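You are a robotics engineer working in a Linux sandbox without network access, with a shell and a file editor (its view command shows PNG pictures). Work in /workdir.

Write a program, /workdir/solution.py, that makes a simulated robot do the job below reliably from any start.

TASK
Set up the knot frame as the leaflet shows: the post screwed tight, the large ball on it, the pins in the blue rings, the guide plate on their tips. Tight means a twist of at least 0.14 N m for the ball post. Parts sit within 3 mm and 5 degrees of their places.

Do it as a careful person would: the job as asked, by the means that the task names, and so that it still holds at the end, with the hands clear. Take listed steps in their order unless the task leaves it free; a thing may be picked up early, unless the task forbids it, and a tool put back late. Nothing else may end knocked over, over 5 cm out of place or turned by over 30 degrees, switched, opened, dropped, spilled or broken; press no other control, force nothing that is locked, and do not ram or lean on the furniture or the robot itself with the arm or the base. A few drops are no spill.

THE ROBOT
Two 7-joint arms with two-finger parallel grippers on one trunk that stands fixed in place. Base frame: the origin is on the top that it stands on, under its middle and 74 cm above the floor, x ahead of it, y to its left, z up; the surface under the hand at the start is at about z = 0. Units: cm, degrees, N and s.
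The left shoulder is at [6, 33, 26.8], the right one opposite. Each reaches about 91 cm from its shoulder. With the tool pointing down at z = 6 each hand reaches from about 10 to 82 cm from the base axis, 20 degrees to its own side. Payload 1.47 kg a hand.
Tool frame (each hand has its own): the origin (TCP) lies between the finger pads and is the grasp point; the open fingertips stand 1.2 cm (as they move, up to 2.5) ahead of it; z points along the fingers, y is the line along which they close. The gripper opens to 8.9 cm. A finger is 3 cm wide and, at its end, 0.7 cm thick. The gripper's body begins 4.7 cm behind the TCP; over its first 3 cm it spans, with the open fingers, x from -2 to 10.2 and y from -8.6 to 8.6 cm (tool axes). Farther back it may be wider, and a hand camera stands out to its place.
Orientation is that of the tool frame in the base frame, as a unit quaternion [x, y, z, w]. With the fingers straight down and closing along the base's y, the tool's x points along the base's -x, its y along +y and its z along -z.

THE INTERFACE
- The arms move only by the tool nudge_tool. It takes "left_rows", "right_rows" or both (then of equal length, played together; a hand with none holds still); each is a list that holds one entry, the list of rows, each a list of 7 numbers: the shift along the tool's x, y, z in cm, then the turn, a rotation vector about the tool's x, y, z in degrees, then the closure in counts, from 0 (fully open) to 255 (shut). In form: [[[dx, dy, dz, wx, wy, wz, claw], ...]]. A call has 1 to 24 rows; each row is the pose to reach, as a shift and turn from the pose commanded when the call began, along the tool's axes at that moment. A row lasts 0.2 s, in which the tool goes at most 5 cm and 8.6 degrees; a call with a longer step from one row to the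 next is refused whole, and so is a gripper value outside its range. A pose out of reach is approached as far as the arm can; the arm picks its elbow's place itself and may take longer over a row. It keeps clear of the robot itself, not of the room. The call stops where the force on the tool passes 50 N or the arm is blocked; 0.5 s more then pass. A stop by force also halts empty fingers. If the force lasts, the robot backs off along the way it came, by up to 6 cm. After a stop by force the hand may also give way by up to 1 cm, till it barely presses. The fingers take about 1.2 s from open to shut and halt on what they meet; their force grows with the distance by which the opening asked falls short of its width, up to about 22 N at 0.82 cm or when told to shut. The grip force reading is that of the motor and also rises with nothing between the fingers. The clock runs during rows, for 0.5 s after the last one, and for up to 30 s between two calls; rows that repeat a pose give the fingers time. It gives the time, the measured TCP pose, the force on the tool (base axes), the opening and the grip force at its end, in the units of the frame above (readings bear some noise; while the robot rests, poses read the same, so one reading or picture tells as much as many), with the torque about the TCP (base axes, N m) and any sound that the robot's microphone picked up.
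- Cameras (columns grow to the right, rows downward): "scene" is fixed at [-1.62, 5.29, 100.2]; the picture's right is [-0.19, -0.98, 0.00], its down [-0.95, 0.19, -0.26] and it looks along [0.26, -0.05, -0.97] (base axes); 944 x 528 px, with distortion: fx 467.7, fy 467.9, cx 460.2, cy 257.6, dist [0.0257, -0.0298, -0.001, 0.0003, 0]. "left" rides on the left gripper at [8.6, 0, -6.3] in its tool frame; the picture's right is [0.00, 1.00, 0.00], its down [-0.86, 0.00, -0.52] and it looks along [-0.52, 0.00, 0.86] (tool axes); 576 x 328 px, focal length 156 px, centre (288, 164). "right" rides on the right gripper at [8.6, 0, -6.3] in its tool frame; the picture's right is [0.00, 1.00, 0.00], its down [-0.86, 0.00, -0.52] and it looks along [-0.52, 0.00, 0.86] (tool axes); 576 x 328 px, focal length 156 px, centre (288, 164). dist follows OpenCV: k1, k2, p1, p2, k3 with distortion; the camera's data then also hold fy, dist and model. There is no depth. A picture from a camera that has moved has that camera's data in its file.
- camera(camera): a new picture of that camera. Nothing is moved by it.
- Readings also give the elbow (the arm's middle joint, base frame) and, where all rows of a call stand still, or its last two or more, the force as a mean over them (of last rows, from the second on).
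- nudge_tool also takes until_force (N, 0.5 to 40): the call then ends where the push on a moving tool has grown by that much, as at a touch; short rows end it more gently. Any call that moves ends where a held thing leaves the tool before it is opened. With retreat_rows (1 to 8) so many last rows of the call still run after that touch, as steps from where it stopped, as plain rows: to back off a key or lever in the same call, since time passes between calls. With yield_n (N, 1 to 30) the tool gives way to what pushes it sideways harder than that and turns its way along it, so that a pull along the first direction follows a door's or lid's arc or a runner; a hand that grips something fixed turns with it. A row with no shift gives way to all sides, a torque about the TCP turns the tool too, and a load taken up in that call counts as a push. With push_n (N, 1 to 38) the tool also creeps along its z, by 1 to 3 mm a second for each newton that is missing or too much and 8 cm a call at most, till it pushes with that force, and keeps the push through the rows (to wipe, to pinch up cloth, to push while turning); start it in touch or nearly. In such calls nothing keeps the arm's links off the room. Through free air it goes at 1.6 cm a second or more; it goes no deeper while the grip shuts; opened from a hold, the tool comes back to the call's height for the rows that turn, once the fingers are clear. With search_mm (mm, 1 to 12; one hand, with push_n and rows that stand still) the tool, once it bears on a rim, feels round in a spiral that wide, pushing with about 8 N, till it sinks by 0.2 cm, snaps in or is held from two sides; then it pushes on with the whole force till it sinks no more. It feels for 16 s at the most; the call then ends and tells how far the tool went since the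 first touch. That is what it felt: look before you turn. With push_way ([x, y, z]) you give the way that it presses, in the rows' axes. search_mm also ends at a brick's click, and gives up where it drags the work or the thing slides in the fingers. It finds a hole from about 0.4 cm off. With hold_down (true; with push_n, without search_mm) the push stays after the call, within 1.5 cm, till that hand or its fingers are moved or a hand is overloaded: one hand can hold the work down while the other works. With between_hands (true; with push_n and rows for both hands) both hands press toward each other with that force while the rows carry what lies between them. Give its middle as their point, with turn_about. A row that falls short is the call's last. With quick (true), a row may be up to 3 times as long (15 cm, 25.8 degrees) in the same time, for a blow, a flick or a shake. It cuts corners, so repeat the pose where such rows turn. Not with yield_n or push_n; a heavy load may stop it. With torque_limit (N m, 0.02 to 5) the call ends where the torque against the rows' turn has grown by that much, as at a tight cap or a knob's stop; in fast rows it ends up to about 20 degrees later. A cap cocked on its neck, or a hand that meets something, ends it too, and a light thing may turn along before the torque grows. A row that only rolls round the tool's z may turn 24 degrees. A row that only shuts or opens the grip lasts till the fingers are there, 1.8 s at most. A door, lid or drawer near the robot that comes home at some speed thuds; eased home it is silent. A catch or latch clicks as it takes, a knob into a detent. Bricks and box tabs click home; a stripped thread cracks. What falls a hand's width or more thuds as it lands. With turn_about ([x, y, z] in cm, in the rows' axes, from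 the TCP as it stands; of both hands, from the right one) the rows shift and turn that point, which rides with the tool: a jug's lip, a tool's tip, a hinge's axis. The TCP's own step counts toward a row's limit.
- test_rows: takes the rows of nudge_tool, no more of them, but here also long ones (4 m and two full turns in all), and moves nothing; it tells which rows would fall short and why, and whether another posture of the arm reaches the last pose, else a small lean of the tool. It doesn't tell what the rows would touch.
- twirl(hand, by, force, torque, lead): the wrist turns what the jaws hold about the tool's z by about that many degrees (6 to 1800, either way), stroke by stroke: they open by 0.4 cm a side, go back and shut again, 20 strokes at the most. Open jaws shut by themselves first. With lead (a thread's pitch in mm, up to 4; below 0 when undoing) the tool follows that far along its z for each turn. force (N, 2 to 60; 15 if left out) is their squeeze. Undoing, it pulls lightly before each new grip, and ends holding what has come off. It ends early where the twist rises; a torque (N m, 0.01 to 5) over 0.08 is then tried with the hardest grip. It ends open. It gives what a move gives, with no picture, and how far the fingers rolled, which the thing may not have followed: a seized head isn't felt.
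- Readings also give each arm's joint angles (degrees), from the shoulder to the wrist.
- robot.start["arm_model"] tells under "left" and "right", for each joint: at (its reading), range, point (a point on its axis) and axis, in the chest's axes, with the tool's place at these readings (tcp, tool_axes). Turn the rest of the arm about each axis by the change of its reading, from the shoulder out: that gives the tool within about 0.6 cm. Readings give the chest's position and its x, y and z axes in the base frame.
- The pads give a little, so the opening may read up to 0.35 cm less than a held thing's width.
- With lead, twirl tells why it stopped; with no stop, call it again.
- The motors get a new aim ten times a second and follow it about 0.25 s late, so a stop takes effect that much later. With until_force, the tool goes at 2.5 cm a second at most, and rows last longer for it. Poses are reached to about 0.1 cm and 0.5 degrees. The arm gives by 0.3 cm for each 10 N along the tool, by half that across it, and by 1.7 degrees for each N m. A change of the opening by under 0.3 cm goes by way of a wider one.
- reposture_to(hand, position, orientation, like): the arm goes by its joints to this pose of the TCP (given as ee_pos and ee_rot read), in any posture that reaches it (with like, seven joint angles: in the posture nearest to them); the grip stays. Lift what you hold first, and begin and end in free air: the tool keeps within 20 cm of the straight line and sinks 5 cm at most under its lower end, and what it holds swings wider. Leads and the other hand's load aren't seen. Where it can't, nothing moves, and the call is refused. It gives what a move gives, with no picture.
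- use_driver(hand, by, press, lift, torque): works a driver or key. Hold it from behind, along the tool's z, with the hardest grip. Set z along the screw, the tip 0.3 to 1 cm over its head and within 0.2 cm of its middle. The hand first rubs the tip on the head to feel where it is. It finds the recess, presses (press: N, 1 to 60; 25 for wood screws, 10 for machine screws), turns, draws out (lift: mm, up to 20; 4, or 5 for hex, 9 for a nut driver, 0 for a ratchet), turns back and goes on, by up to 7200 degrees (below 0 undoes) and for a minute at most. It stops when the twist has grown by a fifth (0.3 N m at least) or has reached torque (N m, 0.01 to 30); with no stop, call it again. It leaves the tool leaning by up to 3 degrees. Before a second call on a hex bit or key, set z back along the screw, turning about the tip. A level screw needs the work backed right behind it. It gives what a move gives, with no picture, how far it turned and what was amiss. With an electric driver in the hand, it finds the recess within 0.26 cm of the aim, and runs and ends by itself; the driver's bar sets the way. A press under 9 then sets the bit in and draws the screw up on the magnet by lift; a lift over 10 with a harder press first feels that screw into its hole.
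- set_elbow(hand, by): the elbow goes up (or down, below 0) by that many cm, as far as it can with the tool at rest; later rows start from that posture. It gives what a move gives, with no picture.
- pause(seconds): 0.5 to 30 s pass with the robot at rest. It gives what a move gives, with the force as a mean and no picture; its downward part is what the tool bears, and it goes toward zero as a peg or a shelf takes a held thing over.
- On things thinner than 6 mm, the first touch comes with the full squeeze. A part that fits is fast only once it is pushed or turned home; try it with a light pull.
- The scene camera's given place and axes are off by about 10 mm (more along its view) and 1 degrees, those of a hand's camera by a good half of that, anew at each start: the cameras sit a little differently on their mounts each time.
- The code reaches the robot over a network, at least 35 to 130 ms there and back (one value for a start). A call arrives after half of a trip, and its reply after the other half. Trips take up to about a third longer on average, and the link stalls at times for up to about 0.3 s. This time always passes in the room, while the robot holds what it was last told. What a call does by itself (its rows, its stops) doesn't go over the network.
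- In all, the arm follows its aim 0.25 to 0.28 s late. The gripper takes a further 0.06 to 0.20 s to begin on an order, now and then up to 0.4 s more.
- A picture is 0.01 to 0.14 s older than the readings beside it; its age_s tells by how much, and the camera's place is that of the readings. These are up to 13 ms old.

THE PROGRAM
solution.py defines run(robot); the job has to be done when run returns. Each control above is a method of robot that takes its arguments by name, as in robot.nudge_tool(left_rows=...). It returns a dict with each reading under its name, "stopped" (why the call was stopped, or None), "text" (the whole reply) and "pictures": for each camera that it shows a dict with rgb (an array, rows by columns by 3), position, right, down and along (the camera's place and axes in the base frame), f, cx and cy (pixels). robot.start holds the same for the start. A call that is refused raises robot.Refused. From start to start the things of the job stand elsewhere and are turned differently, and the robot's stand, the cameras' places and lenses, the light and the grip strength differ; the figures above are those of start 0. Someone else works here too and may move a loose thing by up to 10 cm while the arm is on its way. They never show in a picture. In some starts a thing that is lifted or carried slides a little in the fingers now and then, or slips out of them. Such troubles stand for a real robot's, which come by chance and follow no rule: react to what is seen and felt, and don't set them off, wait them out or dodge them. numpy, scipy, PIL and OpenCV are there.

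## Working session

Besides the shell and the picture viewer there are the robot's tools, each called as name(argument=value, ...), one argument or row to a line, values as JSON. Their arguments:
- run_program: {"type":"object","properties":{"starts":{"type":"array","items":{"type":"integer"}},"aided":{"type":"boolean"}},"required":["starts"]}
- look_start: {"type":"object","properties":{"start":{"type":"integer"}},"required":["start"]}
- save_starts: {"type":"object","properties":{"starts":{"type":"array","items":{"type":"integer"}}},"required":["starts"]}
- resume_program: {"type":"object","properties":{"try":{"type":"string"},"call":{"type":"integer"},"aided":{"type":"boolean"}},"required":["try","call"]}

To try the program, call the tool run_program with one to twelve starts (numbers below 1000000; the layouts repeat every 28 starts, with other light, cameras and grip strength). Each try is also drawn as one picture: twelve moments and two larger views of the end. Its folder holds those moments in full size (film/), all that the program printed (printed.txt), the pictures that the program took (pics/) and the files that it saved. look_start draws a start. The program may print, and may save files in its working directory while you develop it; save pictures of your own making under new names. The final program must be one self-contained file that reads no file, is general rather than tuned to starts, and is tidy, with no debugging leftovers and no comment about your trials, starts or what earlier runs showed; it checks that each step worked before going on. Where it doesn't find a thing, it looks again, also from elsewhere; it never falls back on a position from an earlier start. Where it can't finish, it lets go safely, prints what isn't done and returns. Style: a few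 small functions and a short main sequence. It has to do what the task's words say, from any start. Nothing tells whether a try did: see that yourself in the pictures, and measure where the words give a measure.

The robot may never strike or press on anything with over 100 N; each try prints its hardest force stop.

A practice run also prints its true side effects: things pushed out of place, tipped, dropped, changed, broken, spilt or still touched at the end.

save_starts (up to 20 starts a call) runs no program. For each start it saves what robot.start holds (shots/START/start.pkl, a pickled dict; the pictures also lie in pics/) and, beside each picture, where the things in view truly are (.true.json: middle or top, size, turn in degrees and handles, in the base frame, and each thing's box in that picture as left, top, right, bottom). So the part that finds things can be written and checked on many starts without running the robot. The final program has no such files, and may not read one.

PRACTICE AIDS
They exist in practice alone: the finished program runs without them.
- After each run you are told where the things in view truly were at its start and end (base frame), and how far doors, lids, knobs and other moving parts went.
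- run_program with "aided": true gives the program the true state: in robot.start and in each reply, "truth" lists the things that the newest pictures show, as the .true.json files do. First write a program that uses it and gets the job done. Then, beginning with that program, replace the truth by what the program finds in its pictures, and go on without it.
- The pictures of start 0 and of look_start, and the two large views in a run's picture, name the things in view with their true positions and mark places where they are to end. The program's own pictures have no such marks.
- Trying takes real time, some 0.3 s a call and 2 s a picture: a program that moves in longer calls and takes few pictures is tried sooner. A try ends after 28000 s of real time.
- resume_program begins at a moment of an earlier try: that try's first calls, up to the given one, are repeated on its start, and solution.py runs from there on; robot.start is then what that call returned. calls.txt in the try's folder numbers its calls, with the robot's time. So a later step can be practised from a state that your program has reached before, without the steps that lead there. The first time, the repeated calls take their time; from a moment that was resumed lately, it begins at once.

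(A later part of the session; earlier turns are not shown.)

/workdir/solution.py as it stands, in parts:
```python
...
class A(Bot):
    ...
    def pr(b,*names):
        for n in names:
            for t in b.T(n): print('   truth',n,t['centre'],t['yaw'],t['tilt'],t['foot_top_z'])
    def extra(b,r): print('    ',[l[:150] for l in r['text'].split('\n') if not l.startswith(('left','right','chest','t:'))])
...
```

```bash
mkdir -p /workdir/src; cd /workdir/src; cat > a_shapes.py <<'E'
"""Sets up the monkey fist frame: block, ball post, large ball, four pins, guide plate.

Lengths are in cm, angles in degrees. A pose is a 4 x 4 matrix in the robot's base frame.
A part's own frame has its origin in the middle of its foot, with z up.
"""
import itertools
from dataclasses import dataclass, field

import cv2
import numpy as np
from scipy.optimize import least_squares
from scipy.spatial.transform import Rotation


class Trouble(Exception):
    """A step did not go as it should."""


# ---------------------------------------------------------------- geometry

def pose(place=(0, 0, 0), turn=(0, 0, 0)):
    out = np.eye(4)
    out[:3, :3] = cv2.Rodrigues(np.radians(np.array(turn, float)))[0]
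    out[:3, 3] = place
    return out


def upright(place, yaw=0.0):
    return pose(place, (0, 0, yaw))


def raised(at, height):
    return pose((0, 0, height)) @ at


def backed(tool, distance):
    return tool @ pose((0, 0, -distance))


def tool_at(place, yaw, pitch=0.0):
    """Fingers down, the camera looking toward yaw; a positive pitch makes it look more steeply."""
    return upright(place, yaw) @ pose(turn=(0, 180 + pitch, 0))


def inverse(at):
    return np.linalg.inv(at)


def apply(at, points):
    return points @ at[:3, :3].T + at[:3, 3]


def turn_of(at):
    return Rotation.from_matrix(at[:3, :3]).as_rotvec(degrees=True)


def heading(vector):
    return np.degrees(np.arctan2(vector[1], vector[0]))


def tilt(axis):
    return np.degrees(np.arccos(np.clip(axis[2], -1, 1)))


def apart(a, b):
    return np.linalg.norm(a[:3, 3] - b[:3, 3])


def span(low, high, step=0.6):
    return np.linspace(low, high, int(np.ceil((high - low) / step)) + 1)


def grid(*axes):
    return np.stack(np.meshgrid(*axes, indexing='ij'), -1)


def circle(radius, z, x=0.0, y=0.0, count=24):
    a = np.linspace(0, 2 * np.pi, count, endpoint=False)
    return np.c_[x + radius * np.cos(a), y + radius * np.sin(a), np.full(count, z)]


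def box(x, y, low, high, step=0.6):
    """Points on the faces of a box that spans -x..x, -y..y and low..high."""
    points = grid(span(-x, x, step), span(-y, y, step), span(low, high, step)).reshape(-1, 3)
    return points[(np.isclose(abs(points[:, :2]), (x, y)).any(1)) | np.isin(points[:, 2], (low, high))]


def tube(radius, low, high, count=24):
    return np.vstack([circle(radius, z, count=count) for z in span(low, high)])


def sphere(radius):
    return np.vstack([circle(radius * np.sin(a), radius * (1 - np.cos(a))) for a in span(0, np.pi, 0.2)])


# ---------------------------------------------------------------- the kit

@dataclass(eq=False)
class Kind:
    name: str
    skin: np.ndarray                # points on its surface
    width: float = 0.0              # across the fingers
    grip: float = 0.0               # height of the fingertips over its foot
    square: bool = False


CORNERS = [(2, 2), (-2, 2), (-2, -2), (2, -2)]
SLOTS = (-6, -2, 2, 6)
BASE_TOP, STUD_TOP, BLOCK_TOP, PIN_FLOOR = 1.2, 5.0, 3.7, 0.4
BASE = Kind('base', np.vstack([box(5.5, 6.5, 0, BASE_TOP), box(3.2, 3.2, BASE_TOP, 1.6), tube(0.4, BASE_TOP, STUD_TOP, 6)]))
RACK = Kind('pin rack', box(9.2, 1.8, 0, 2.4))
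LEAFLET = Kind('leaflet', grid([0], span(-21, 21, 1), span(0, 26.5, 1)).reshape(-1, 3) @ [[1, 0, 0], [0, 1, 0], [0.5, 0, 1]])
BLOCK = Kind('pin block', box(2.8, 2.8, 0, 2.5), 5.6, 0.9, True)
POST = Kind('ball post', tube(1.1, 0, 3.2), 2.2, 1.1)
BALL = Kind('large ball', sphere(1.9), 3.8, 0.85)
PIN = Kind('pin', np.vstack([tube(0.4, 0, 10, 8), tube(0.3, 10, 11.1, 8), circle(0.1, 11.5, count=8)]), 0.8, 8.4)
PLATE = Kind('guide plate', box(2.7, 2.7, 0, 1.0), 5.4, 0.2, True)


@dataclass(eq=False)
class Thing:
    kind: Kind
    at: np.ndarray = None           # None while its place is unknown


def robot_body():
    """Points on the mast and on the feet of both arms."""
    pole = tube(2.0, 11.8, 45, 12)
    pole[:, 0] -= 1 + 0.1 * (pole[:, 2] - 11.8)
    foot = np.vstack([tube(6.4, 0, 1, 48), tube(4.8, 1, 16, 36)])
    return np.vstack([tube(5.1, 0, 9, 48), box(9.9, 2.9, 9, 11.9) - (3.2, 0, 0), pole, foot + (6, 33, 0), foot + (6, -33, 0)])


def fingertips(gap):
    """How far the fingertips stand ahead of the tool's origin at this opening."""
    return np.sqrt(5.5 ** 2 - (gap / 2 - 0.95) ** 2) - 3.03


def hand_boxes(gap):
    """The hand as boxes (x from, x to, |y| from, |y| to, front z), each reaching back along the tool."""
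    tip, pad = fingertips(gap), gap / 2
    return np.array([(-1.55, 1.55, pad, pad + 0.8, tip), (-1.55, 1.55, pad, pad + 1.6, tip - 1.1),
                     (-1.5, 1.5, -9, pad + 3.0, tip - 3.7), (-1.0, 1.0, -9, min(pad + 5.3, 9.1), tip - 5.2),
                     (-3.1, 3.1, -9, 5.7, -4.4), (-4.3, 4.3, -9, 5.9, -9.5), (-6.1, 0, -9, 3.0, -7.5),
                     (0, 11.6, -9, 1.8, -5.8), (-6.2, 6.2, -9, 6.2, -15.5)])


def clearance(tool, gap, obstacles, far=3.0):
    """The least distance from the hand to the obstacles, up to far."""
    local = apply(inverse(tool), obstacles)
    local = local[(local[:, 2] < 2.5 + far) & (abs(local[:, 0] - 2.7) < 9 + far) & (abs(local[:, 1]) < 9.1 + far)]
    x, y, z = local[:, :1], abs(local[:, 1:2]), local[:, 2:]
    b = hand_boxes(gap).T
    outside = np.stack([np.maximum(b[0] - x, x - b[1]), np.maximum(b[2] - y, y - b[3]), z - b[4]])
    distance = np.sqrt((np.maximum(outside, 0) ** 2).sum(0)) + np.minimum(outside.max(0), 0)
    return distance.min(initial=far)

E
cat > b_hand.py <<'E'

# ---------------------------------------------------------------- the hands

OPEN = 8.87


class Hand:
    def __init__(self, robot, name):
        self.robot, self.name, self.side = robot, name, 1 if name == 'left' else -1
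        self.shoulder = np.array([6.0, 33.0 * self.side, 26.8])
        self.reply = robot.start
        self.claw = 0
        self.mount = np.zeros(6)        # how the camera sits off its given place: shift and turn
        self.parked = False

    @property
    def tool(self):
        out = pose(self.reply[self.name + '_ee_pos'])
        out[:3, :3] = Rotation.from_quat(self.reply[self.name + '_ee_rot']).as_matrix()
        return out

    @property
    def gap(self):
        return self.reply[self.name + '_finger_gap']

    def coordinates(self, tool):
        """Place, roll of the wrist from the shoulder's direction (0..360) and lean (two angles)."""
        axis = np.cross((0, 0, -1), tool[:3, 2])
        plumb = pose(turn=-axis * tilt(-tool[:3, 2]) / max(np.linalg.norm(axis), 1e-9)) @ tool
        roll = (heading(-plumb[:3, 0]) - heading(tool[:3, 3] - self.shoulder)) % 360
        return np.r_[tool[:3, 3], roll, turn_of(inverse(plumb) @ tool)[:2]]

    def path(self, stops, start=None, step=4.0):
        """Poses along straight lines through the stops; the wrist turns the way its joint allows."""
        here = self.coordinates(self.tool if start is None else start)
        if start is None:
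            by_joint = 180 + self.side * self.reply[self.name + '_joint angles'][6]
            here[3] += 360 * round((by_joint - here[3]) / 360)
        poses = []
        for there in map(self.coordinates, stops):
            change = there - here
            if abs(change[3]) > 300 and np.linalg.norm(change[:3]) < 12:
                change[3] -= 360 * np.sign(change[3])
            length = np.linalg.norm(change[:3])
            turning = abs(change[3]) + np.linalg.norm(change[4:]) + 2 * length
            count = int(np.ceil(max(length / step, turning / 7.5, 1e-3)))
            for c in here + np.outer(np.arange(1, count + 1) / count, change):
                poses.append(tool_at(c[:3], c[3] + heading(c[:3] - self.shoulder)) @ pose(turn=(c[4], c[5], 0)))
            here = here + change
        return poses

    def rows(self, poses):
        """The poses as steps from the measured pose, with turns that grow without a jump."""
        rows, turn = [], np.zeros(3)
        for relative in (inverse(self.tool) @ p for p in poses):
            new = turn_of(relative)
            other = new - 360 * new / max(np.linalg.norm(new), 1e-9)
            turn = min(new, other, key=lambda t: np.linalg.norm(t - turn)) if np.linalg.norm(new) > 1 else new
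            rows.append([*map(float, relative[:3, 3]), *map(float, turn), self.claw])
        return {self.name + '_rows': [rows]}

    def play(self, poses, **options):
        """Runs the poses; tells whether something stopped the hand."""
        self.parked = False
        for first in range(0, len(poses), 22):
            some = poses[first:first + 22]
            self.reply = self.robot.nudge_tool(**self.rows(some + some[-1:] * 2), **options)
            if self.reply['stopped']:
                return True
        return False

    def move(self, *stops):
        self.play(self.path(stops))
        if apart(self.tool, stops[-1]) > 1.5:
            raise Trouble(f'the {self.name} hand did not get where it should')

    def feel(self, goal, force=4.0, step=1.0):
        """Goes slowly to the goal; tells whether it touched something on the way."""
        return self.play(self.path([goal], step=step), until_force=force)

    def settle(self, goal, within=0.04):
        for _ in range(4):
            if apart(self.tool, goal) < within and np.linalg.norm(turn_of(inverse(goal) @ self.tool)) < 0.5:
                break
            aim = goal.copy()
            aim[:3, 3] += 0.25 * (self.tool[:3, 3] - goal[:3, 3])
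            self.play([aim])

    def open_to(self, gap):
        self.claw = int(np.clip(round((OPEN - gap) / 0.0351), 0, 255)) if gap else 255
        self.play([self.tool])

    def reaches(self, stops):
        poses = self.path(stops)
        some = [poses[i] for i in np.unique(np.linspace(0, len(poses) - 1, 24).round().astype(int))]
        try:
            return 'every row is in reach' in self.robot.test_rows(**self.rows(some))['text']
        except self.robot.Refused:
            return False

    def mirrored(self, x, y, z, yaw, pitch=0):
        return tool_at((x, y * self.side, z), yaw * self.side, pitch)

E
```

```text
(no output)
```

```bash
cd /workdir/src; python3 - <<'E'
s=open('b_hand.py').read()
i=s.index('    def coordinates'); j=s.index('    def rows(')
s=s[:i]+'''    def roll(self, tool):
        """The wrist's roll from the direction of the shoulder; its joint ends near 0 and 360."""
        return (yaw_and_lean(tool)[0] - heading(tool[:3, 3] - self.shoulder)) % 360

    def path(self, stops, start=None, step=4.0):
        """Poses along straight lines through the stops; the wrist turns the way its joint allows."""
        def coordinates(tool, near):
            roll = self.roll(tool)
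            if near is not None and not 25 < roll < 335 and not 60 < near < 300:
                roll += 360 * round((near - roll) / 360)
            return np.r_[tool[:3, 3], roll + heading(tool[:3, 3] - self.shoulder), yaw_and_lean(tool)[1]], roll

        by_joint = 180 + self.side * self.reply[self.name + '_joint angles'][6]
        here, roll = coordinates(self.tool, by_joint) if start is None else coordinates(start, None)
        poses = []
        for stop in stops:
            there, roll = coordinates(stop, roll)
            change = there - here
            count = max(1, int(np.ceil(max(np.linalg.norm(change[:3]) / step, abs(change[3:]).sum() / 8))))
            for c in here + np.outer(np.arange(1, count + 1) / count, change):
                poses.append(tool_at(c[:3], c[3]) @ pose(turn=(c[4], c[5], 0)))
            here = there
        return poses

'''+s[j:]
open('b_hand.py','w').write(s)
s=open('a_shapes.py').read()
s=s.replace('''def inverse(at):''','''def yaw_and_lean(tool):
    axis = np.cross((0, 0, -1), tool[:3, 2])
    plumb = pose(turn=-axis * tilt(-tool[:3, 2]) / max(np.linalg.norm(axis), 1e-9)) @ tool
    return heading(-plumb[:3, 0]), turn_of(inverse(plumb) @ tool)[:2]


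def inverse(at):''').replace("from scipy.spatial.transform","from scipy.spatial import cKDTree\nfrom scipy.spatial.transform")
open('a_shapes.py','w').write(s)
E
cat > d_plan.py <<'E'

# ---------------------------------------------------------------- planning

def grasps(thing):
    """Tool poses that take the thing between the pads, from above or leaning."""
    kind, at = thing.kind, thing.at
    body = apply(at, kind.skin)
    floor, top = body[:, 2].min(), body[:, 2].max()
    standing = kind is BALL or abs(at[2, 2]) > 0.9
    if kind.square:
        yaws = [heading(axis) + turn for axis in at[:3, :2].T if abs(axis[2]) < 0.5 for turn in (90, 270)]
    else:
        yaws = range(0, 360, 15) if standing else [heading(at[:3, 2]), heading(-at[:3, 2])]
    overlap = min(kind.skin[:, 2].max() - kind.grip, 2.0)
    middle = apply(at, np.array([0, 0, kind.grip + overlap / 2]))
    if kind is BALL or (kind.square and at[2, 2] < 0.9):
        middle = np.r_[(body.min(0) + body.max(0))[:2] / 2, (floor + top) / 2]
    lowest = floor + min(kind.grip, 0.6 if standing else 0.15)
    for yaw, pitch in itertools.product(yaws, [0] if kind is PIN and standing else [0, 15, -15, 30, -30, 45, -45]):
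        tool = backed(tool_at(middle, yaw, pitch), fingertips(kind.width) - overlap / 2)
        corner = tool[2, 3] + fingertips(kind.width) * tool[2, 2] - 1.5 * abs(tool[2, 0])
        yield raised(tool, max(0, lowest - corner))


def awkwardness(hand, tool):
    """How poorly a pose suits this arm; infinite if it is not worth trying."""
    wrist = backed(tool, 25)[:3, 3]
    reach = np.linalg.norm((wrist - hand.shoulder)[:2])
    roll, lean = abs(hand.roll(tool) - 180), tilt(-tool[:3, 2])
    if roll > 150 or lean > 80 or not 17 < reach < 70:
        return np.inf
    return lean / 15 + (roll / 150) ** 4 + max(0, 27 - reach) / 3 + max(0, reach - 45) / 15


def crowding(tool, gap, obstacles):
    """How near a pose comes to other things; infinite if it touches them."""
    room = clearance(tool, gap, obstacles)
    lowest = apply(tool, np.array([(11.6, 0, -6), (-6.1, 0, -7.5), (-6.2, 0, -15.5)]))[:, 2].min()
    return np.inf if room < 0.1 or lowest < 1.5 else 2.5 / room


def nearby(points, at, radius=28):
    return points[np.linalg.norm(points[:, :2] - at[:2, 3], axis=1) < radius]


def symmetric(kind, goal):
    return [goal @ upright((0, 0, 0), yaw) for yaw in range(0, 360, 90 if kind.square else 30)]


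def route(hand, goal, obstacles, load=None, start=None):
    """Stops of the lowest free way to the goal. load: points of a held thing in the tool's frame."""
    start = hand.tool if start is None else start
    tree = cKDTree(obstacles)

    def room(tool):
        held = 3.0 if load is None else tree.query(apply(tool, load[::3]))[0].min()
        return min(held, clearance(tool, OPEN if load is None else hand.gap, obstacles))

    def lifted(tool, height):
        return raised(tool, max(0, height - tool[2, 3]))

    hanging = 8.0 if load is None else max(tool[2, 3] - apply(tool, load)[:, 2].min() for tool in (start, goal))
    margin = min(1.5, room(start) - 0.1, room(goal) - 0.1)
    for height, detour in itertools.product(hanging + np.arange(6, 32, 3), (False, True)):
        first, last = lifted(start, height), lifted(goal, height)
        middle = last.copy()
        middle[:2, 3] = 27, (first[1, 3] + last[1, 3]) / 2
        stops = [first, middle, last, goal] if detour else [first, last, goal]
        if all(room(tool) >= margin for tool in hand.path(stops, start, step=1.5)):
            return stops
    raise Trouble('no free way for the hand')

E
cat > e_job.py <<'E'

# ---------------------------------------------------------------- handling

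class Bench:
    """The hands, what they have seen, and the moves that all steps share."""

    def __init__(self, robot):
        self.robot = robot
        self.hands = [Hand(robot, 'left'), Hand(robot, 'right')]
        self.base, self.rack, self.leaflet = Thing(BASE), Thing(RACK), Thing(LEAFLET)
        self.block, self.post, self.ball, self.plate = Thing(BLOCK), Thing(POST), Thing(BALL), Thing(PLATE)
        self.pins = [Thing(PIN) for _ in SLOTS]
        self.things = [self.base, self.rack, self.leaflet, self.block, self.post, self.ball, self.plate, *self.pins]
        self.body = robot_body()
        self.eyes = Eyes(self)

    def on_base(self, z, x=0, y=0):
        return self.base.at @ pose((x, y, z))

    def obstacles(self, *without):
        known = [apply(t.at, t.kind.skin) for t in self.things if t.at is not None and t not in without]
        return np.vstack([self.body, self.eyes.clutter, *known])

    def park(self, hand):
        if not hand.parked:
            over = hand.tool
            if over[2, 3] < 30:
                hand.move(*route(hand, hand.mirrored(30, 22, 34, 150), self.obstacles()))
            hand.move(hand.mirrored(40, 38, 35, 170), hand.mirrored(27, 69, 35, 200))
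            hand.parked = True

    def take_turn(self, hand):
        """Makes this hand the one that works; the other waits far to its side."""
        self.park(self.hands[hand is self.hands[0]])
        if hand.parked:
            hand.move(hand.mirrored(40, 38, 35, 170), hand.mirrored(30, 18, 32, 150))

    def travel(self, hand, goal, held=None):
        load = None if held is None else apply(inverse(hand.tool) @ held.at, held.kind.skin)
        hand.move(*route(hand, goal, self.obstacles(held), load))

    def choose(self, thing, goal):
        """The hand, its grasp and the thing's turn at the goal that leave the most room."""
        kind, obstacles = thing.kind, self.obstacles(thing)
        here, there = nearby(obstacles, thing.at), nearby(obstacles, goal)
        picks = []
        for grasp in grasps(thing):
            cost, opening = min((crowding(grasp, kind.width + extra, here) + 1 / extra, kind.width + extra) for extra in (1.2, 2.6))
            picks += [(cost + awkwardness(hand, grasp) + 0.5 * hand.parked, hand, grasp, opening) for hand in self.hands]
        options = []
        for cost, hand, grasp, opening in sorted(picks, key=lambda p: p[0])[:30]:
            ends = [(end, end @ inverse(thing.at) @ grasp) for end in symmetric(kind, goal)]
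            for end, tool in sorted(ends, key=lambda e: awkwardness(hand, e[1]))[:4]:
                total = cost + awkwardness(hand, tool) + min(crowding(tool, kind.width + 1.0, there), 30) / 4
                options.append((total + abs(hand.roll(tool) - hand.roll(grasp)) / 400, hand, grasp, opening, end))
        refused = []
        for total, hand, grasp, opening, end in sorted(options, key=lambda o: o[0]):
            if not np.isfinite(total) or any(hand is h and grasp is g for h, g in refused):
                continue
            self.take_turn(hand)
            tool = end @ inverse(thing.at) @ grasp
            if hand.reaches([raised(backed(grasp, 10), 6), backed(grasp, 10), grasp, backed(grasp, 12), raised(tool, 6), tool]):
                return hand, grasp, opening, end
            refused.append((hand, grasp))
        raise Trouble(f'no way to grip the {kind.name}')

    def approach(self, hand, thing, grasp):
        """Comes down in stages and looks at each, since the thing may have been moved meanwhile."""
        relative = inverse(thing.at) @ grasp
        for distance in (10, 4.5, 0):
            if distance < 10 and hand.feel(backed(thing.at @ relative, distance)):
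                raise Trouble(f'touched something on the way to the {thing.kind.name}')
            self.eyes.check(thing, hand)
        hand.settle(thing.at @ relative, 0.08)

    def pick(self, thing, goal):
        hand, grasp, opening, end = self.choose(thing, goal)
        hand.open_to(opening)
        self.travel(hand, backed(grasp, 10))
        self.approach(hand, thing, grasp)
        hand.open_to(0)
        self.keep_hold(hand, thing)
        return hand, end

    def keep_hold(self, hand, thing):
        if abs(hand.gap - thing.kind.width + 0.1) > 0.35:
            raise Trouble(f'the {thing.kind.name} is not in the fingers')

    def carry(self, hand, thing, hover):
        """Lifts the held thing and brings it to the hover pose, as it is seen to sit in the fingers."""
        held = inverse(hand.tool) @ thing.at
        hand.move(backed(hand.tool, 4))
        for _ in range(3):
            self.keep_hold(hand, thing)
            thing.at = hand.tool @ held
            self.eyes.in_hand(thing, hand)
            held = inverse(hand.tool) @ thing.at
            if apart(thing.at, hover) > 2:
                self.travel(hand, hover @ inverse(held), thing)
            else:
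                hand.settle(hover @ inverse(held))
                return held

    def lower(self, hand, thing, held, goal, rim):
        """Feels the thing down over the rim to the goal, searching if it bears on the rim."""
        def height():
            self.keep_hold(hand, thing)
            return (hand.tool @ held)[2, 3]

        target = goal @ inverse(held)
        if hand.feel(target, 5, 0.3) and height() > rim - 0.35:
            hand.play([hand.tool], push_n=8, search_mm=3, push_way=[*map(float, -hand.tool[2, :3])])
            if height() > rim - 0.2:
                raise Trouble(f'the {thing.kind.name} did not go in')
            if height() > goal[2, 3] + 0.3:
                hand.feel(raised(hand.tool, goal[2, 3] - height()), 5, 0.3)
        return height()

    def release(self, hand, thing, at):
        hand.open_to(thing.kind.width + 1.2)
        thing.at = at
        hand.move(backed(hand.tool, 5))
        self.eyes.check(thing, hand)

    def place(self, thing, goal, rim, drop=0.0):
        hand, end = self.pick(thing, raised(goal, drop))
        held = self.carry(hand, thing, raised(end, rim + 0.5 - end[2, 3]))
        self.lower(hand, thing, held, end, rim)
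        self.release(hand, thing, raised(end, -drop))
        return hand

    def recover(self):
        for hand in self.hands:
            if not hand.parked:
                hand.open_to(min(OPEN, hand.gap + 1.5))
                hand.move(backed(hand.tool, 6))


# ---------------------------------------------------------------- the steps

def seat_block(bench):
    if apart(bench.ball.at, bench.base.at) < 7:
        bench.place(bench.ball, bench.on_base(0, 0, 13), 0.3)
    bench.place(bench.block, bench.on_base(BASE_TOP), STUD_TOP)


def screw_post(bench):
    hand = bench.place(bench.post, bench.on_base(4.2), STUD_TOP)
    grasp = tool_at(bench.on_base(7.7)[:3, 3], heading(bench.base.at[:3, 3] - hand.shoulder) + 180)
    hand.move(raised(grasp, 7))
    hand.feel(grasp)
    hand.settle(grasp)
    for _ in range(4):
        hand.reply = bench.robot.twirl(hand=hand.name, by=1800, force=15, torque=0.2, lead=1.25)
        if 'torque' in (hand.reply['stopped'] or ''):
            break
    bench.post.at = bench.on_base(BLOCK_TOP)
    hand.open_to(3.6)
    hand.move(backed(hand.tool, 5))


def seat_ball(bench):
    bench.place(bench.ball, bench.on_base(6.7), 7.2)


def seat_pin(bench, pin, corner):
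    bench.place(pin, bench.on_base(BASE_TOP, *corner), BLOCK_TOP, drop=1.2)


def seat_plate(bench):
    bench.place(bench.plate, bench.on_base(11.2), 12.7)


def run(robot):
    bench = Bench(robot)
    bench.eyes.survey()
    steps = [(seat_block,), (screw_post,), (seat_ball,), *[(seat_pin, p, c) for p, c in zip(bench.pins, CORNERS)], (seat_plate,)]
    for step, *args in steps:
        for _ in range(3):
            try:
                step(bench, *args)
                break
            except Trouble as trouble:
                print('TROUBLE', trouble)
                bench.recover()
                bench.eyes.search()
        else:
            return
    for hand in bench.hands:
        bench.park(hand)
E
cat > c_truth.py <<'E'

import pickle
NAMES={BLOCK:'pin block',POST:'ball post',BALL:'large core ball',PLATE:'guide plate',PIN:'frame pin'}
class Eyes:
    def __init__(s,bench): s.b=bench; s.clutter=np.zeros((0,3)); s.log=[]; s.truth=[]; s.other={}
    def look(s,hand,tag):
        r=s.b.robot.camera(camera=hand.name); s.truth=r['truth']
        pic=dict(r['pictures'][hand.name]); pic['png']=cv2.imencode('.png',pic.pop('rgb'))[1]
        s.log.append(dict(tag=tag,hand=hand.name,pic=pic,truth=r['truth'],tool=hand.tool,gap=hand.gap,t=hand.reply['t'],belief=[(t.kind.name,None if t.at is None else t.at.copy()) for t in s.b.things]))
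        pickle.dump(s.log,open('log.pkl','wb'))
    def true(s,thing):
        c=[t for t in s.truth if t['name']==NAMES[thing.kind]]
        if not c: return None
        H=thing.kind.skin[:,2].max()/2
        if thing.at is not None: c.sort(key=lambda t:np.linalg.norm(np.subtract(t['centre'],apply(thing.at,np.array([0,0,H])))))
        t=c[0]
        if t['tilt']>4 and thing.kind is not BALL: print('TILTED',t)
        yaw=t['yaw']
        if thing.at is not None:
            old=heading(thing.at[:3,0]); yaw=yaw+90*round((old-yaw)/90) if thing.kind.square else old
        return upright(np.subtract(t['centre'],(0,0,H)),yaw)
    def absorb(s):
        b=s.b
        for t in (b.block,b.post,b.ball,b.plate):
            a=s.true(t)
            if a is not None: t.at=a
        for t in s.truth:
            if t['name']=='small core ball' and b.base.at is None:
                c=np.array(t['centre'])*(1,1,0); b.base.at=upright(c+(-12.03,6.95,0)); b.rack.at=upright(c+(-8.5,-9.1,0),-28)
                for p,x in zip(b.pins,SLOTS): p.at=b.rack.at@pose((x,0,PIN_FLOOR))
            if t['name']=='knot frame leaflet': b.leaflet.at=upright((*t['centre'][:2],0),t['yaw']+90)@pose((-9.65,0,0))
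            elif t['name'] not in NAMES.values() and 'leaflet' not in t['name']:
                r=max(t['size'][:2])/2; s.other[t['name']]=tube(r,0,t['foot_top_z'][1])+(*t['centre'][:2],0)
        if s.other: s.clutter=np.vstack(list(s.other.values()))
    def survey(s):
        b=s.b
        for h in sorted(b.hands,key=lambda h:h.side*h.tool[1,3]):
            h.move(raised(h.tool,max(0,33-h.tool[2,3])),h.mirrored(40,33,35,40))
        for h in b.hands:
            for v in [(34,20,32,20),(26,26,32,160),(20,9,30,215)]:
                h.move(h.mirrored(*v)); s.look(h,'survey'); s.absorb()
            for roll in (290,180,70) if h.side>0 else (70,180,290):
                at=b.on_base(11.5)[:3,3]; g=tool_at(at,heading(at-h.shoulder)+roll)
                b.travel(h,g); s.look(h,'calib'); s.absorb()
            if h.side>0: b.park(h)
    def search(s):
        h=[h for h in s.b.hands if not h.parked][0]
        for v in [(34,10,32,20),(26,10,32,160)]:
            s.b.travel(h,h.mirrored(*v)); s.look(h,'search'); s.absorb()
    def check(s,thing,hand):
        s.look(hand,'check '+thing.kind.name); a=s.true(thing)
        if a is None: print('   not listed',thing.kind.name); return
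        d=apart(a,thing.at)
        if d>.25: print('check',thing.kind.name,'off by',(a[:3,3]-thing.at[:3,3]).round(2),'tool',hand.tool[:3,3])
        if d>1: raise Trouble('moved')
        if thing.at[2,3]<1.1 and thing.kind is not PIN: thing.at=a
    def in_hand(s,thing,hand):
        s.look(hand,'held '+thing.kind.name); a=s.true(thing)
        if a is None: print('   not listed',thing.kind.name); return
        if apart(a,thing.at)>.2: print('SLID',thing.kind.name,(inverse(hand.tool)@a-inverse(hand.tool)@thing.at)[:3,3].round(2),'t',hand.reply['t']); thing.at=a

E
cat > z_debug.py <<'E'

# ---- development only
def _wrap():
    import time
    T0=time.time()
    play=Hand.play
    def p2(s,poses,**o):
        r=play(s,poses,**o)
        if r or 'push_n' in o: print('     stop',s.reply['t'],s.name,s.tool[:3,3],'aim',poses[-1][:3,3].round(2),'F',s.reply[s.name+'_ft_force'],'gap',s.gap,list(o)[:1],str(s.reply['stopped'])[14:90])
        elif apart(s.tool,poses[-1])>.5: print('     SHORT',s.reply['t'],s.name,s.tool[:3,3],'aim',poses[-1][:3,3].round(2),s.reply['text'][-200:])
        return r
    Hand.play=p2
    reaches=Hand.reaches
    def r2(s,stops):
        r=reaches(s,stops)
        if not r: print('     unreachable',s.name,stops[2][:3,3].round(1),np.round(yaw_and_lean(stops[2])[0]),yaw_and_lean(stops[2])[1].round())
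        return r
    Hand.reaches=r2
    choose=Bench.choose
    def c2(s,thing,goal):
        t=time.time(); h,g,o,e=choose(s,thing,goal); y,l=yaw_and_lean(g)
        print(f"[{h.reply['t']:.0f}s real {time.time()-T0:.0f}] {thing.kind.name} at {thing.at[:3,3].round(2)} {h.name} yaw {y:.0f} pitch {l[1]:.0f} open {o:.1f} room {clearance(g,o,s.obstacles(thing)):.1f} plan {time.time()-t:.1f}s")
        return h,g,o,e
    Bench.choose=c2
    global run
    run0=run
    def run(robot):
        np.set_printoptions(suppress=True)
        import sys,io
        out=sys.stdout; sys.stdout=open('dbg.txt','w',buffering=1)
        try: run0(robot)
        except Exception:
            import traceback; traceback.print_exc(file=sys.stdout); raise
        finally: print('real',round(time.time()-T0)); sys.stdout=out
_wrap()
E
cd ..; cat src/a_shapes.py src/b_hand.py src/c_truth.py src/d_plan.py src/e_job.py src/z_debug.py > solution.py; python3 -c "import solution"
```

```text
(no output)
```

run_program(
  starts=[2],
  aided=true,
)

```text
start 2: the program ran to its end; ended at 451 s after 244 calls; force stops 0; side effects: none; picture: runs/011_start2/film.png
truly, at the start (base frame, cm): pin block middle [29.4, 7.9, 1.3], turned 156.0 degrees; large core ball middle [28.3, 17.4, 1.9], turned -135.0 degrees; frame pin middle [21.5, -19.2, 6.2], turned 90.0 degrees; frame pin middle [25.0, -21.1, 6.2], turned 90.0 degrees; frame pin middle [28.6, -22.9, 6.2], turned 90.0 degrees; frame pin middle [32.1, -24.8, 6.2], turned 90.0 degrees; guide plate middle [15.6, 5.1, 0.5], turned -180.0 degrees; ball post middle [30.5, -15.8, 1.6], turned -23.0 degrees; knot frame leaflet middle [56.0, -11.0, 13.3], turned -99.0 degrees; small core ball middle [35.3, -12.9,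 2.1], turned 90.0 degrees; spindle cap middle [38.8, 24.0, 0.9], turned -90.0 degrees; thumb nut middle [32.8, 25.0, 0.8], turned -90.0 degrees; red buckle tongue middle [22.9, 22.2, 0.7], turned -10.0 degrees; short post middle [32.1, 33.7, 3.1], turned 96.0 degrees; green bobbin middle [40.3, 38.5, 2.2], turned 90.0 degrees
truly, at the end (base frame, cm): pin block middle [23.3, -6.0, 2.5], turned -180.0 degrees; large core ball middle [23.3, -6.0, 8.6], turned -150.0 degrees; frame pin middle [25.3, -3.9, 7.0], turned 92.0 degrees; frame pin middle [21.3, -4.0, 7.0], turned 92.0 degrees; frame pin middle [21.3, -8.0, 7.0], turned 94.0 degrees; frame pin middle [25.3, -7.9, 7.0], turned 126.0 degrees; guide plate middle [23.3, -6.0, 11.7], turned 180.0 degrees; ball post middle [23.3, -6.0, 5.3], turned -15.0 degrees; long post middle [32.0, 68.5, 3.1], turned -95.0 degrees; cuff loom bed middle [25.4, 50.0, 2.1], turned -90.0 degrees
```

```bash
cd /workdir; cat $(ls -d runs/* | tail -1)/dbg.txt | cut -c1-220 | head -60
```

```text
[54s real 39] pin block at [29.4   7.9   0.05] right yaw -114 pitch -0 open 8.2 room 3.0 plan 0.3s
     stop 78.6 right [23.5  -5.97  8.08] aim [23.3  -5.95  4.23] F [-1.2, -0.1, -0.8] gap 5.58 ['until_force']  4 (right hand): the force on the tool changed by as much as was asked; the 
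     stop 84.9 right [23.29 -5.92  4.26] aim [23.5  -5.97  8.08] F [-1.0, -1.1, 1.7] gap 5.58 ['push_n']  3 (right hand): it sank and bears again, or is held from two sides; the com
[88s real 70] ball post at [ 30.5 -15.8   0. ] right yaw -150 pitch 0 open 3.4 room 1.0 plan 0.5s
     stop 111.6 right [23.17 -5.89  8.57] aim [23.21 -5.9   7.78] F [-0.8, -0.8, 0.9] gap 2.2 ['until_force']  4 (right hand): the force on the tool changed by as much as was asked; the 
     stop 115.2 right [23.31 -5.98  7.79] aim [23.17 -5.89  8.57] F [-0.7, 0.6, 1.3] gap 2.2 ['push_n']  3 (right hand): it sank and bears again, or is held from two sides; the com
[240s real 204] large ball at [28.3 17.4  0. ] left yaw 105 pitch -0 open 6.4 room 2.8 plan 6.4s
[268s real 224] pin at [ 21.5  -19.18   0.4 ] left yaw 150 pitch 0 open 3.4 room 2.4 plan 0.3s
[295s real 246] pin at [ 25.03 -21.06   0.4 ] left yaw 150 pitch 0 open 3.4 room 2.4 plan 0.2s
[322s real 267] pin at [ 28.57 -22.94   0.4 ] left yaw 150 pitch 0 open 3.4 room 2.4 plan 0.2s
     SHORT 353.9 left [30.38 22.06 33.68] aim [30. 22. 34.] ]
right_elbow: [-2.88, -39.03, 54.64]
left joints allow a turn about the tool's z of: [270.0, -270.0]
chest position: [0.02, 0.0, 26.78]
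chest axes: [[1.0, 0.0, 0.0], [0.0, 1.0, 0.0], [0.0, 0.0, 1.0]]
     SHORT 357.8 left [26.82 68.89 35.69] aim [27. 69. 35.] ]
right_elbow: [-2.88, -39.03, 54.64]
left joints allow a turn about the tool's z of: [190.0, -210.0]
chest position: [0.02, 0.0, 26.78]
chest axes: [[1.0, 0.0, 0.0], [0.0, 1.0, 0.0], [0.0, 0.0, 1.0]]
     SHORT 361.8 right [ 30.76 -17.69  32.16] aim [ 30. -18.  32.] 
right_elbow: [-4.93, -41.01, 53.54]
right joints allow a turn about the tool's z of: [220.0, -270.0]
chest position: [0.02, 0.0, 26.78]
chest axes: [[1.0, 0.0, 0.0], [0.0, 1.0, 0.0], [0.0, 0.0, 1.0]]
[362s real 292] pin at [ 32.1  -24.82   0.4 ] right yaw -165 pitch -0 open 3.4 room 3.0 plan 4.4s
     SHORT 365.6 right [ 31.62 -24.8   20.85] aim [ 32.1  -24.82  21.24] 5]
right_elbow: [-6.89, -40.9, 52.4]
right joints allow a turn about the tool's z of: [210.0, -250.0]
chest position: [0.02, 0.0, 26.78]
chest axes: [[1.0, 0.0, 0.0], [0.0, 1.0, 0.0], [0.0, 0.0, 1.0]]
[388s real 310] guide plate at [15.6  5.1  0. ] right yaw -90 pitch 0 open 8.0 room 1.2 plan 0.2s
     stop 404.9 right [22.64  1.52 13.08] aim [23.29 -5.89 15.63] F [1.0, -0.5, -0.5] gap 2.34 []  5 (right hand): the held thing left the tool; the commanded pose is now the
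TROUBLE the right hand did not get where it should
[416s real 327] guide plate at [22.3  3.4  0. ] right yaw -86 pitch 0 open 8.0 room 0.8 plan 0.3s
     SHORT 451.2 right [ 26.96 -69.66  34.88] aim [ 27. -69.  35.] ]
right_elbow: [0.88, -36.15, 55.95]
right joints allow a turn about the tool's z of: [210.0, -190.0]
chest position: [0.02, 0.0, 26.78]
chest axes: [[1.0, 0.0, 0.0], [0.0, 1.0, 0.0], [0.0, 0.0, 1.0]]
real 350
```

```bash
cd /workdir && ls -la && wc -l src/*
```

```text
total 96
drwxr-xr-x  8 agent agent  4096 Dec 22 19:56 .
drwxr-xr-x 22 root  root   4096 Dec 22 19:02 ..
-rw-r--r--  1 agent agent  4272 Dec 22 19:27 aid.py
-rw-r--r--  1 agent agent  2810 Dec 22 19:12 ba.py
-rw-r--r--  1 agent agent   184 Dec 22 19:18 c0.npy
-rw-r--r--  1 agent agent  2289 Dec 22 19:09 lib0.py
drwxr-xr-x  2 agent agent  4096 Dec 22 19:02 pics
drwxr-xr-x 11 agent agent  4096 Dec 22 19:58 runs
-rw-r--r--  1 agent agent   748 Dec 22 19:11 sheet.py
drwxr-xr-x 30 agent agent  4096 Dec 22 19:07 shots
-rw-r--r--  1 agent agent 26772 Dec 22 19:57 solution.py
drwxr-xr-x  2 agent agent  4096 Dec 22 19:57 src
drwxr-xr-x  3 agent agent  4096 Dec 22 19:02 start0
-rw-r--r--  1 agent agent   448 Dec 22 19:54 t1.py
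-rw-r--r--  1 agent agent   271 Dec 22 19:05 tools_view.py
drwxr-xr-x  2 agent agent  4096 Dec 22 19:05 v
  164 src/a_shapes.py
  101 src/b_hand.py
   61 src/c_truth.py
   72 src/d_plan.py
  190 src/e_job.py
   35 src/z_debug.py
  623 total
```

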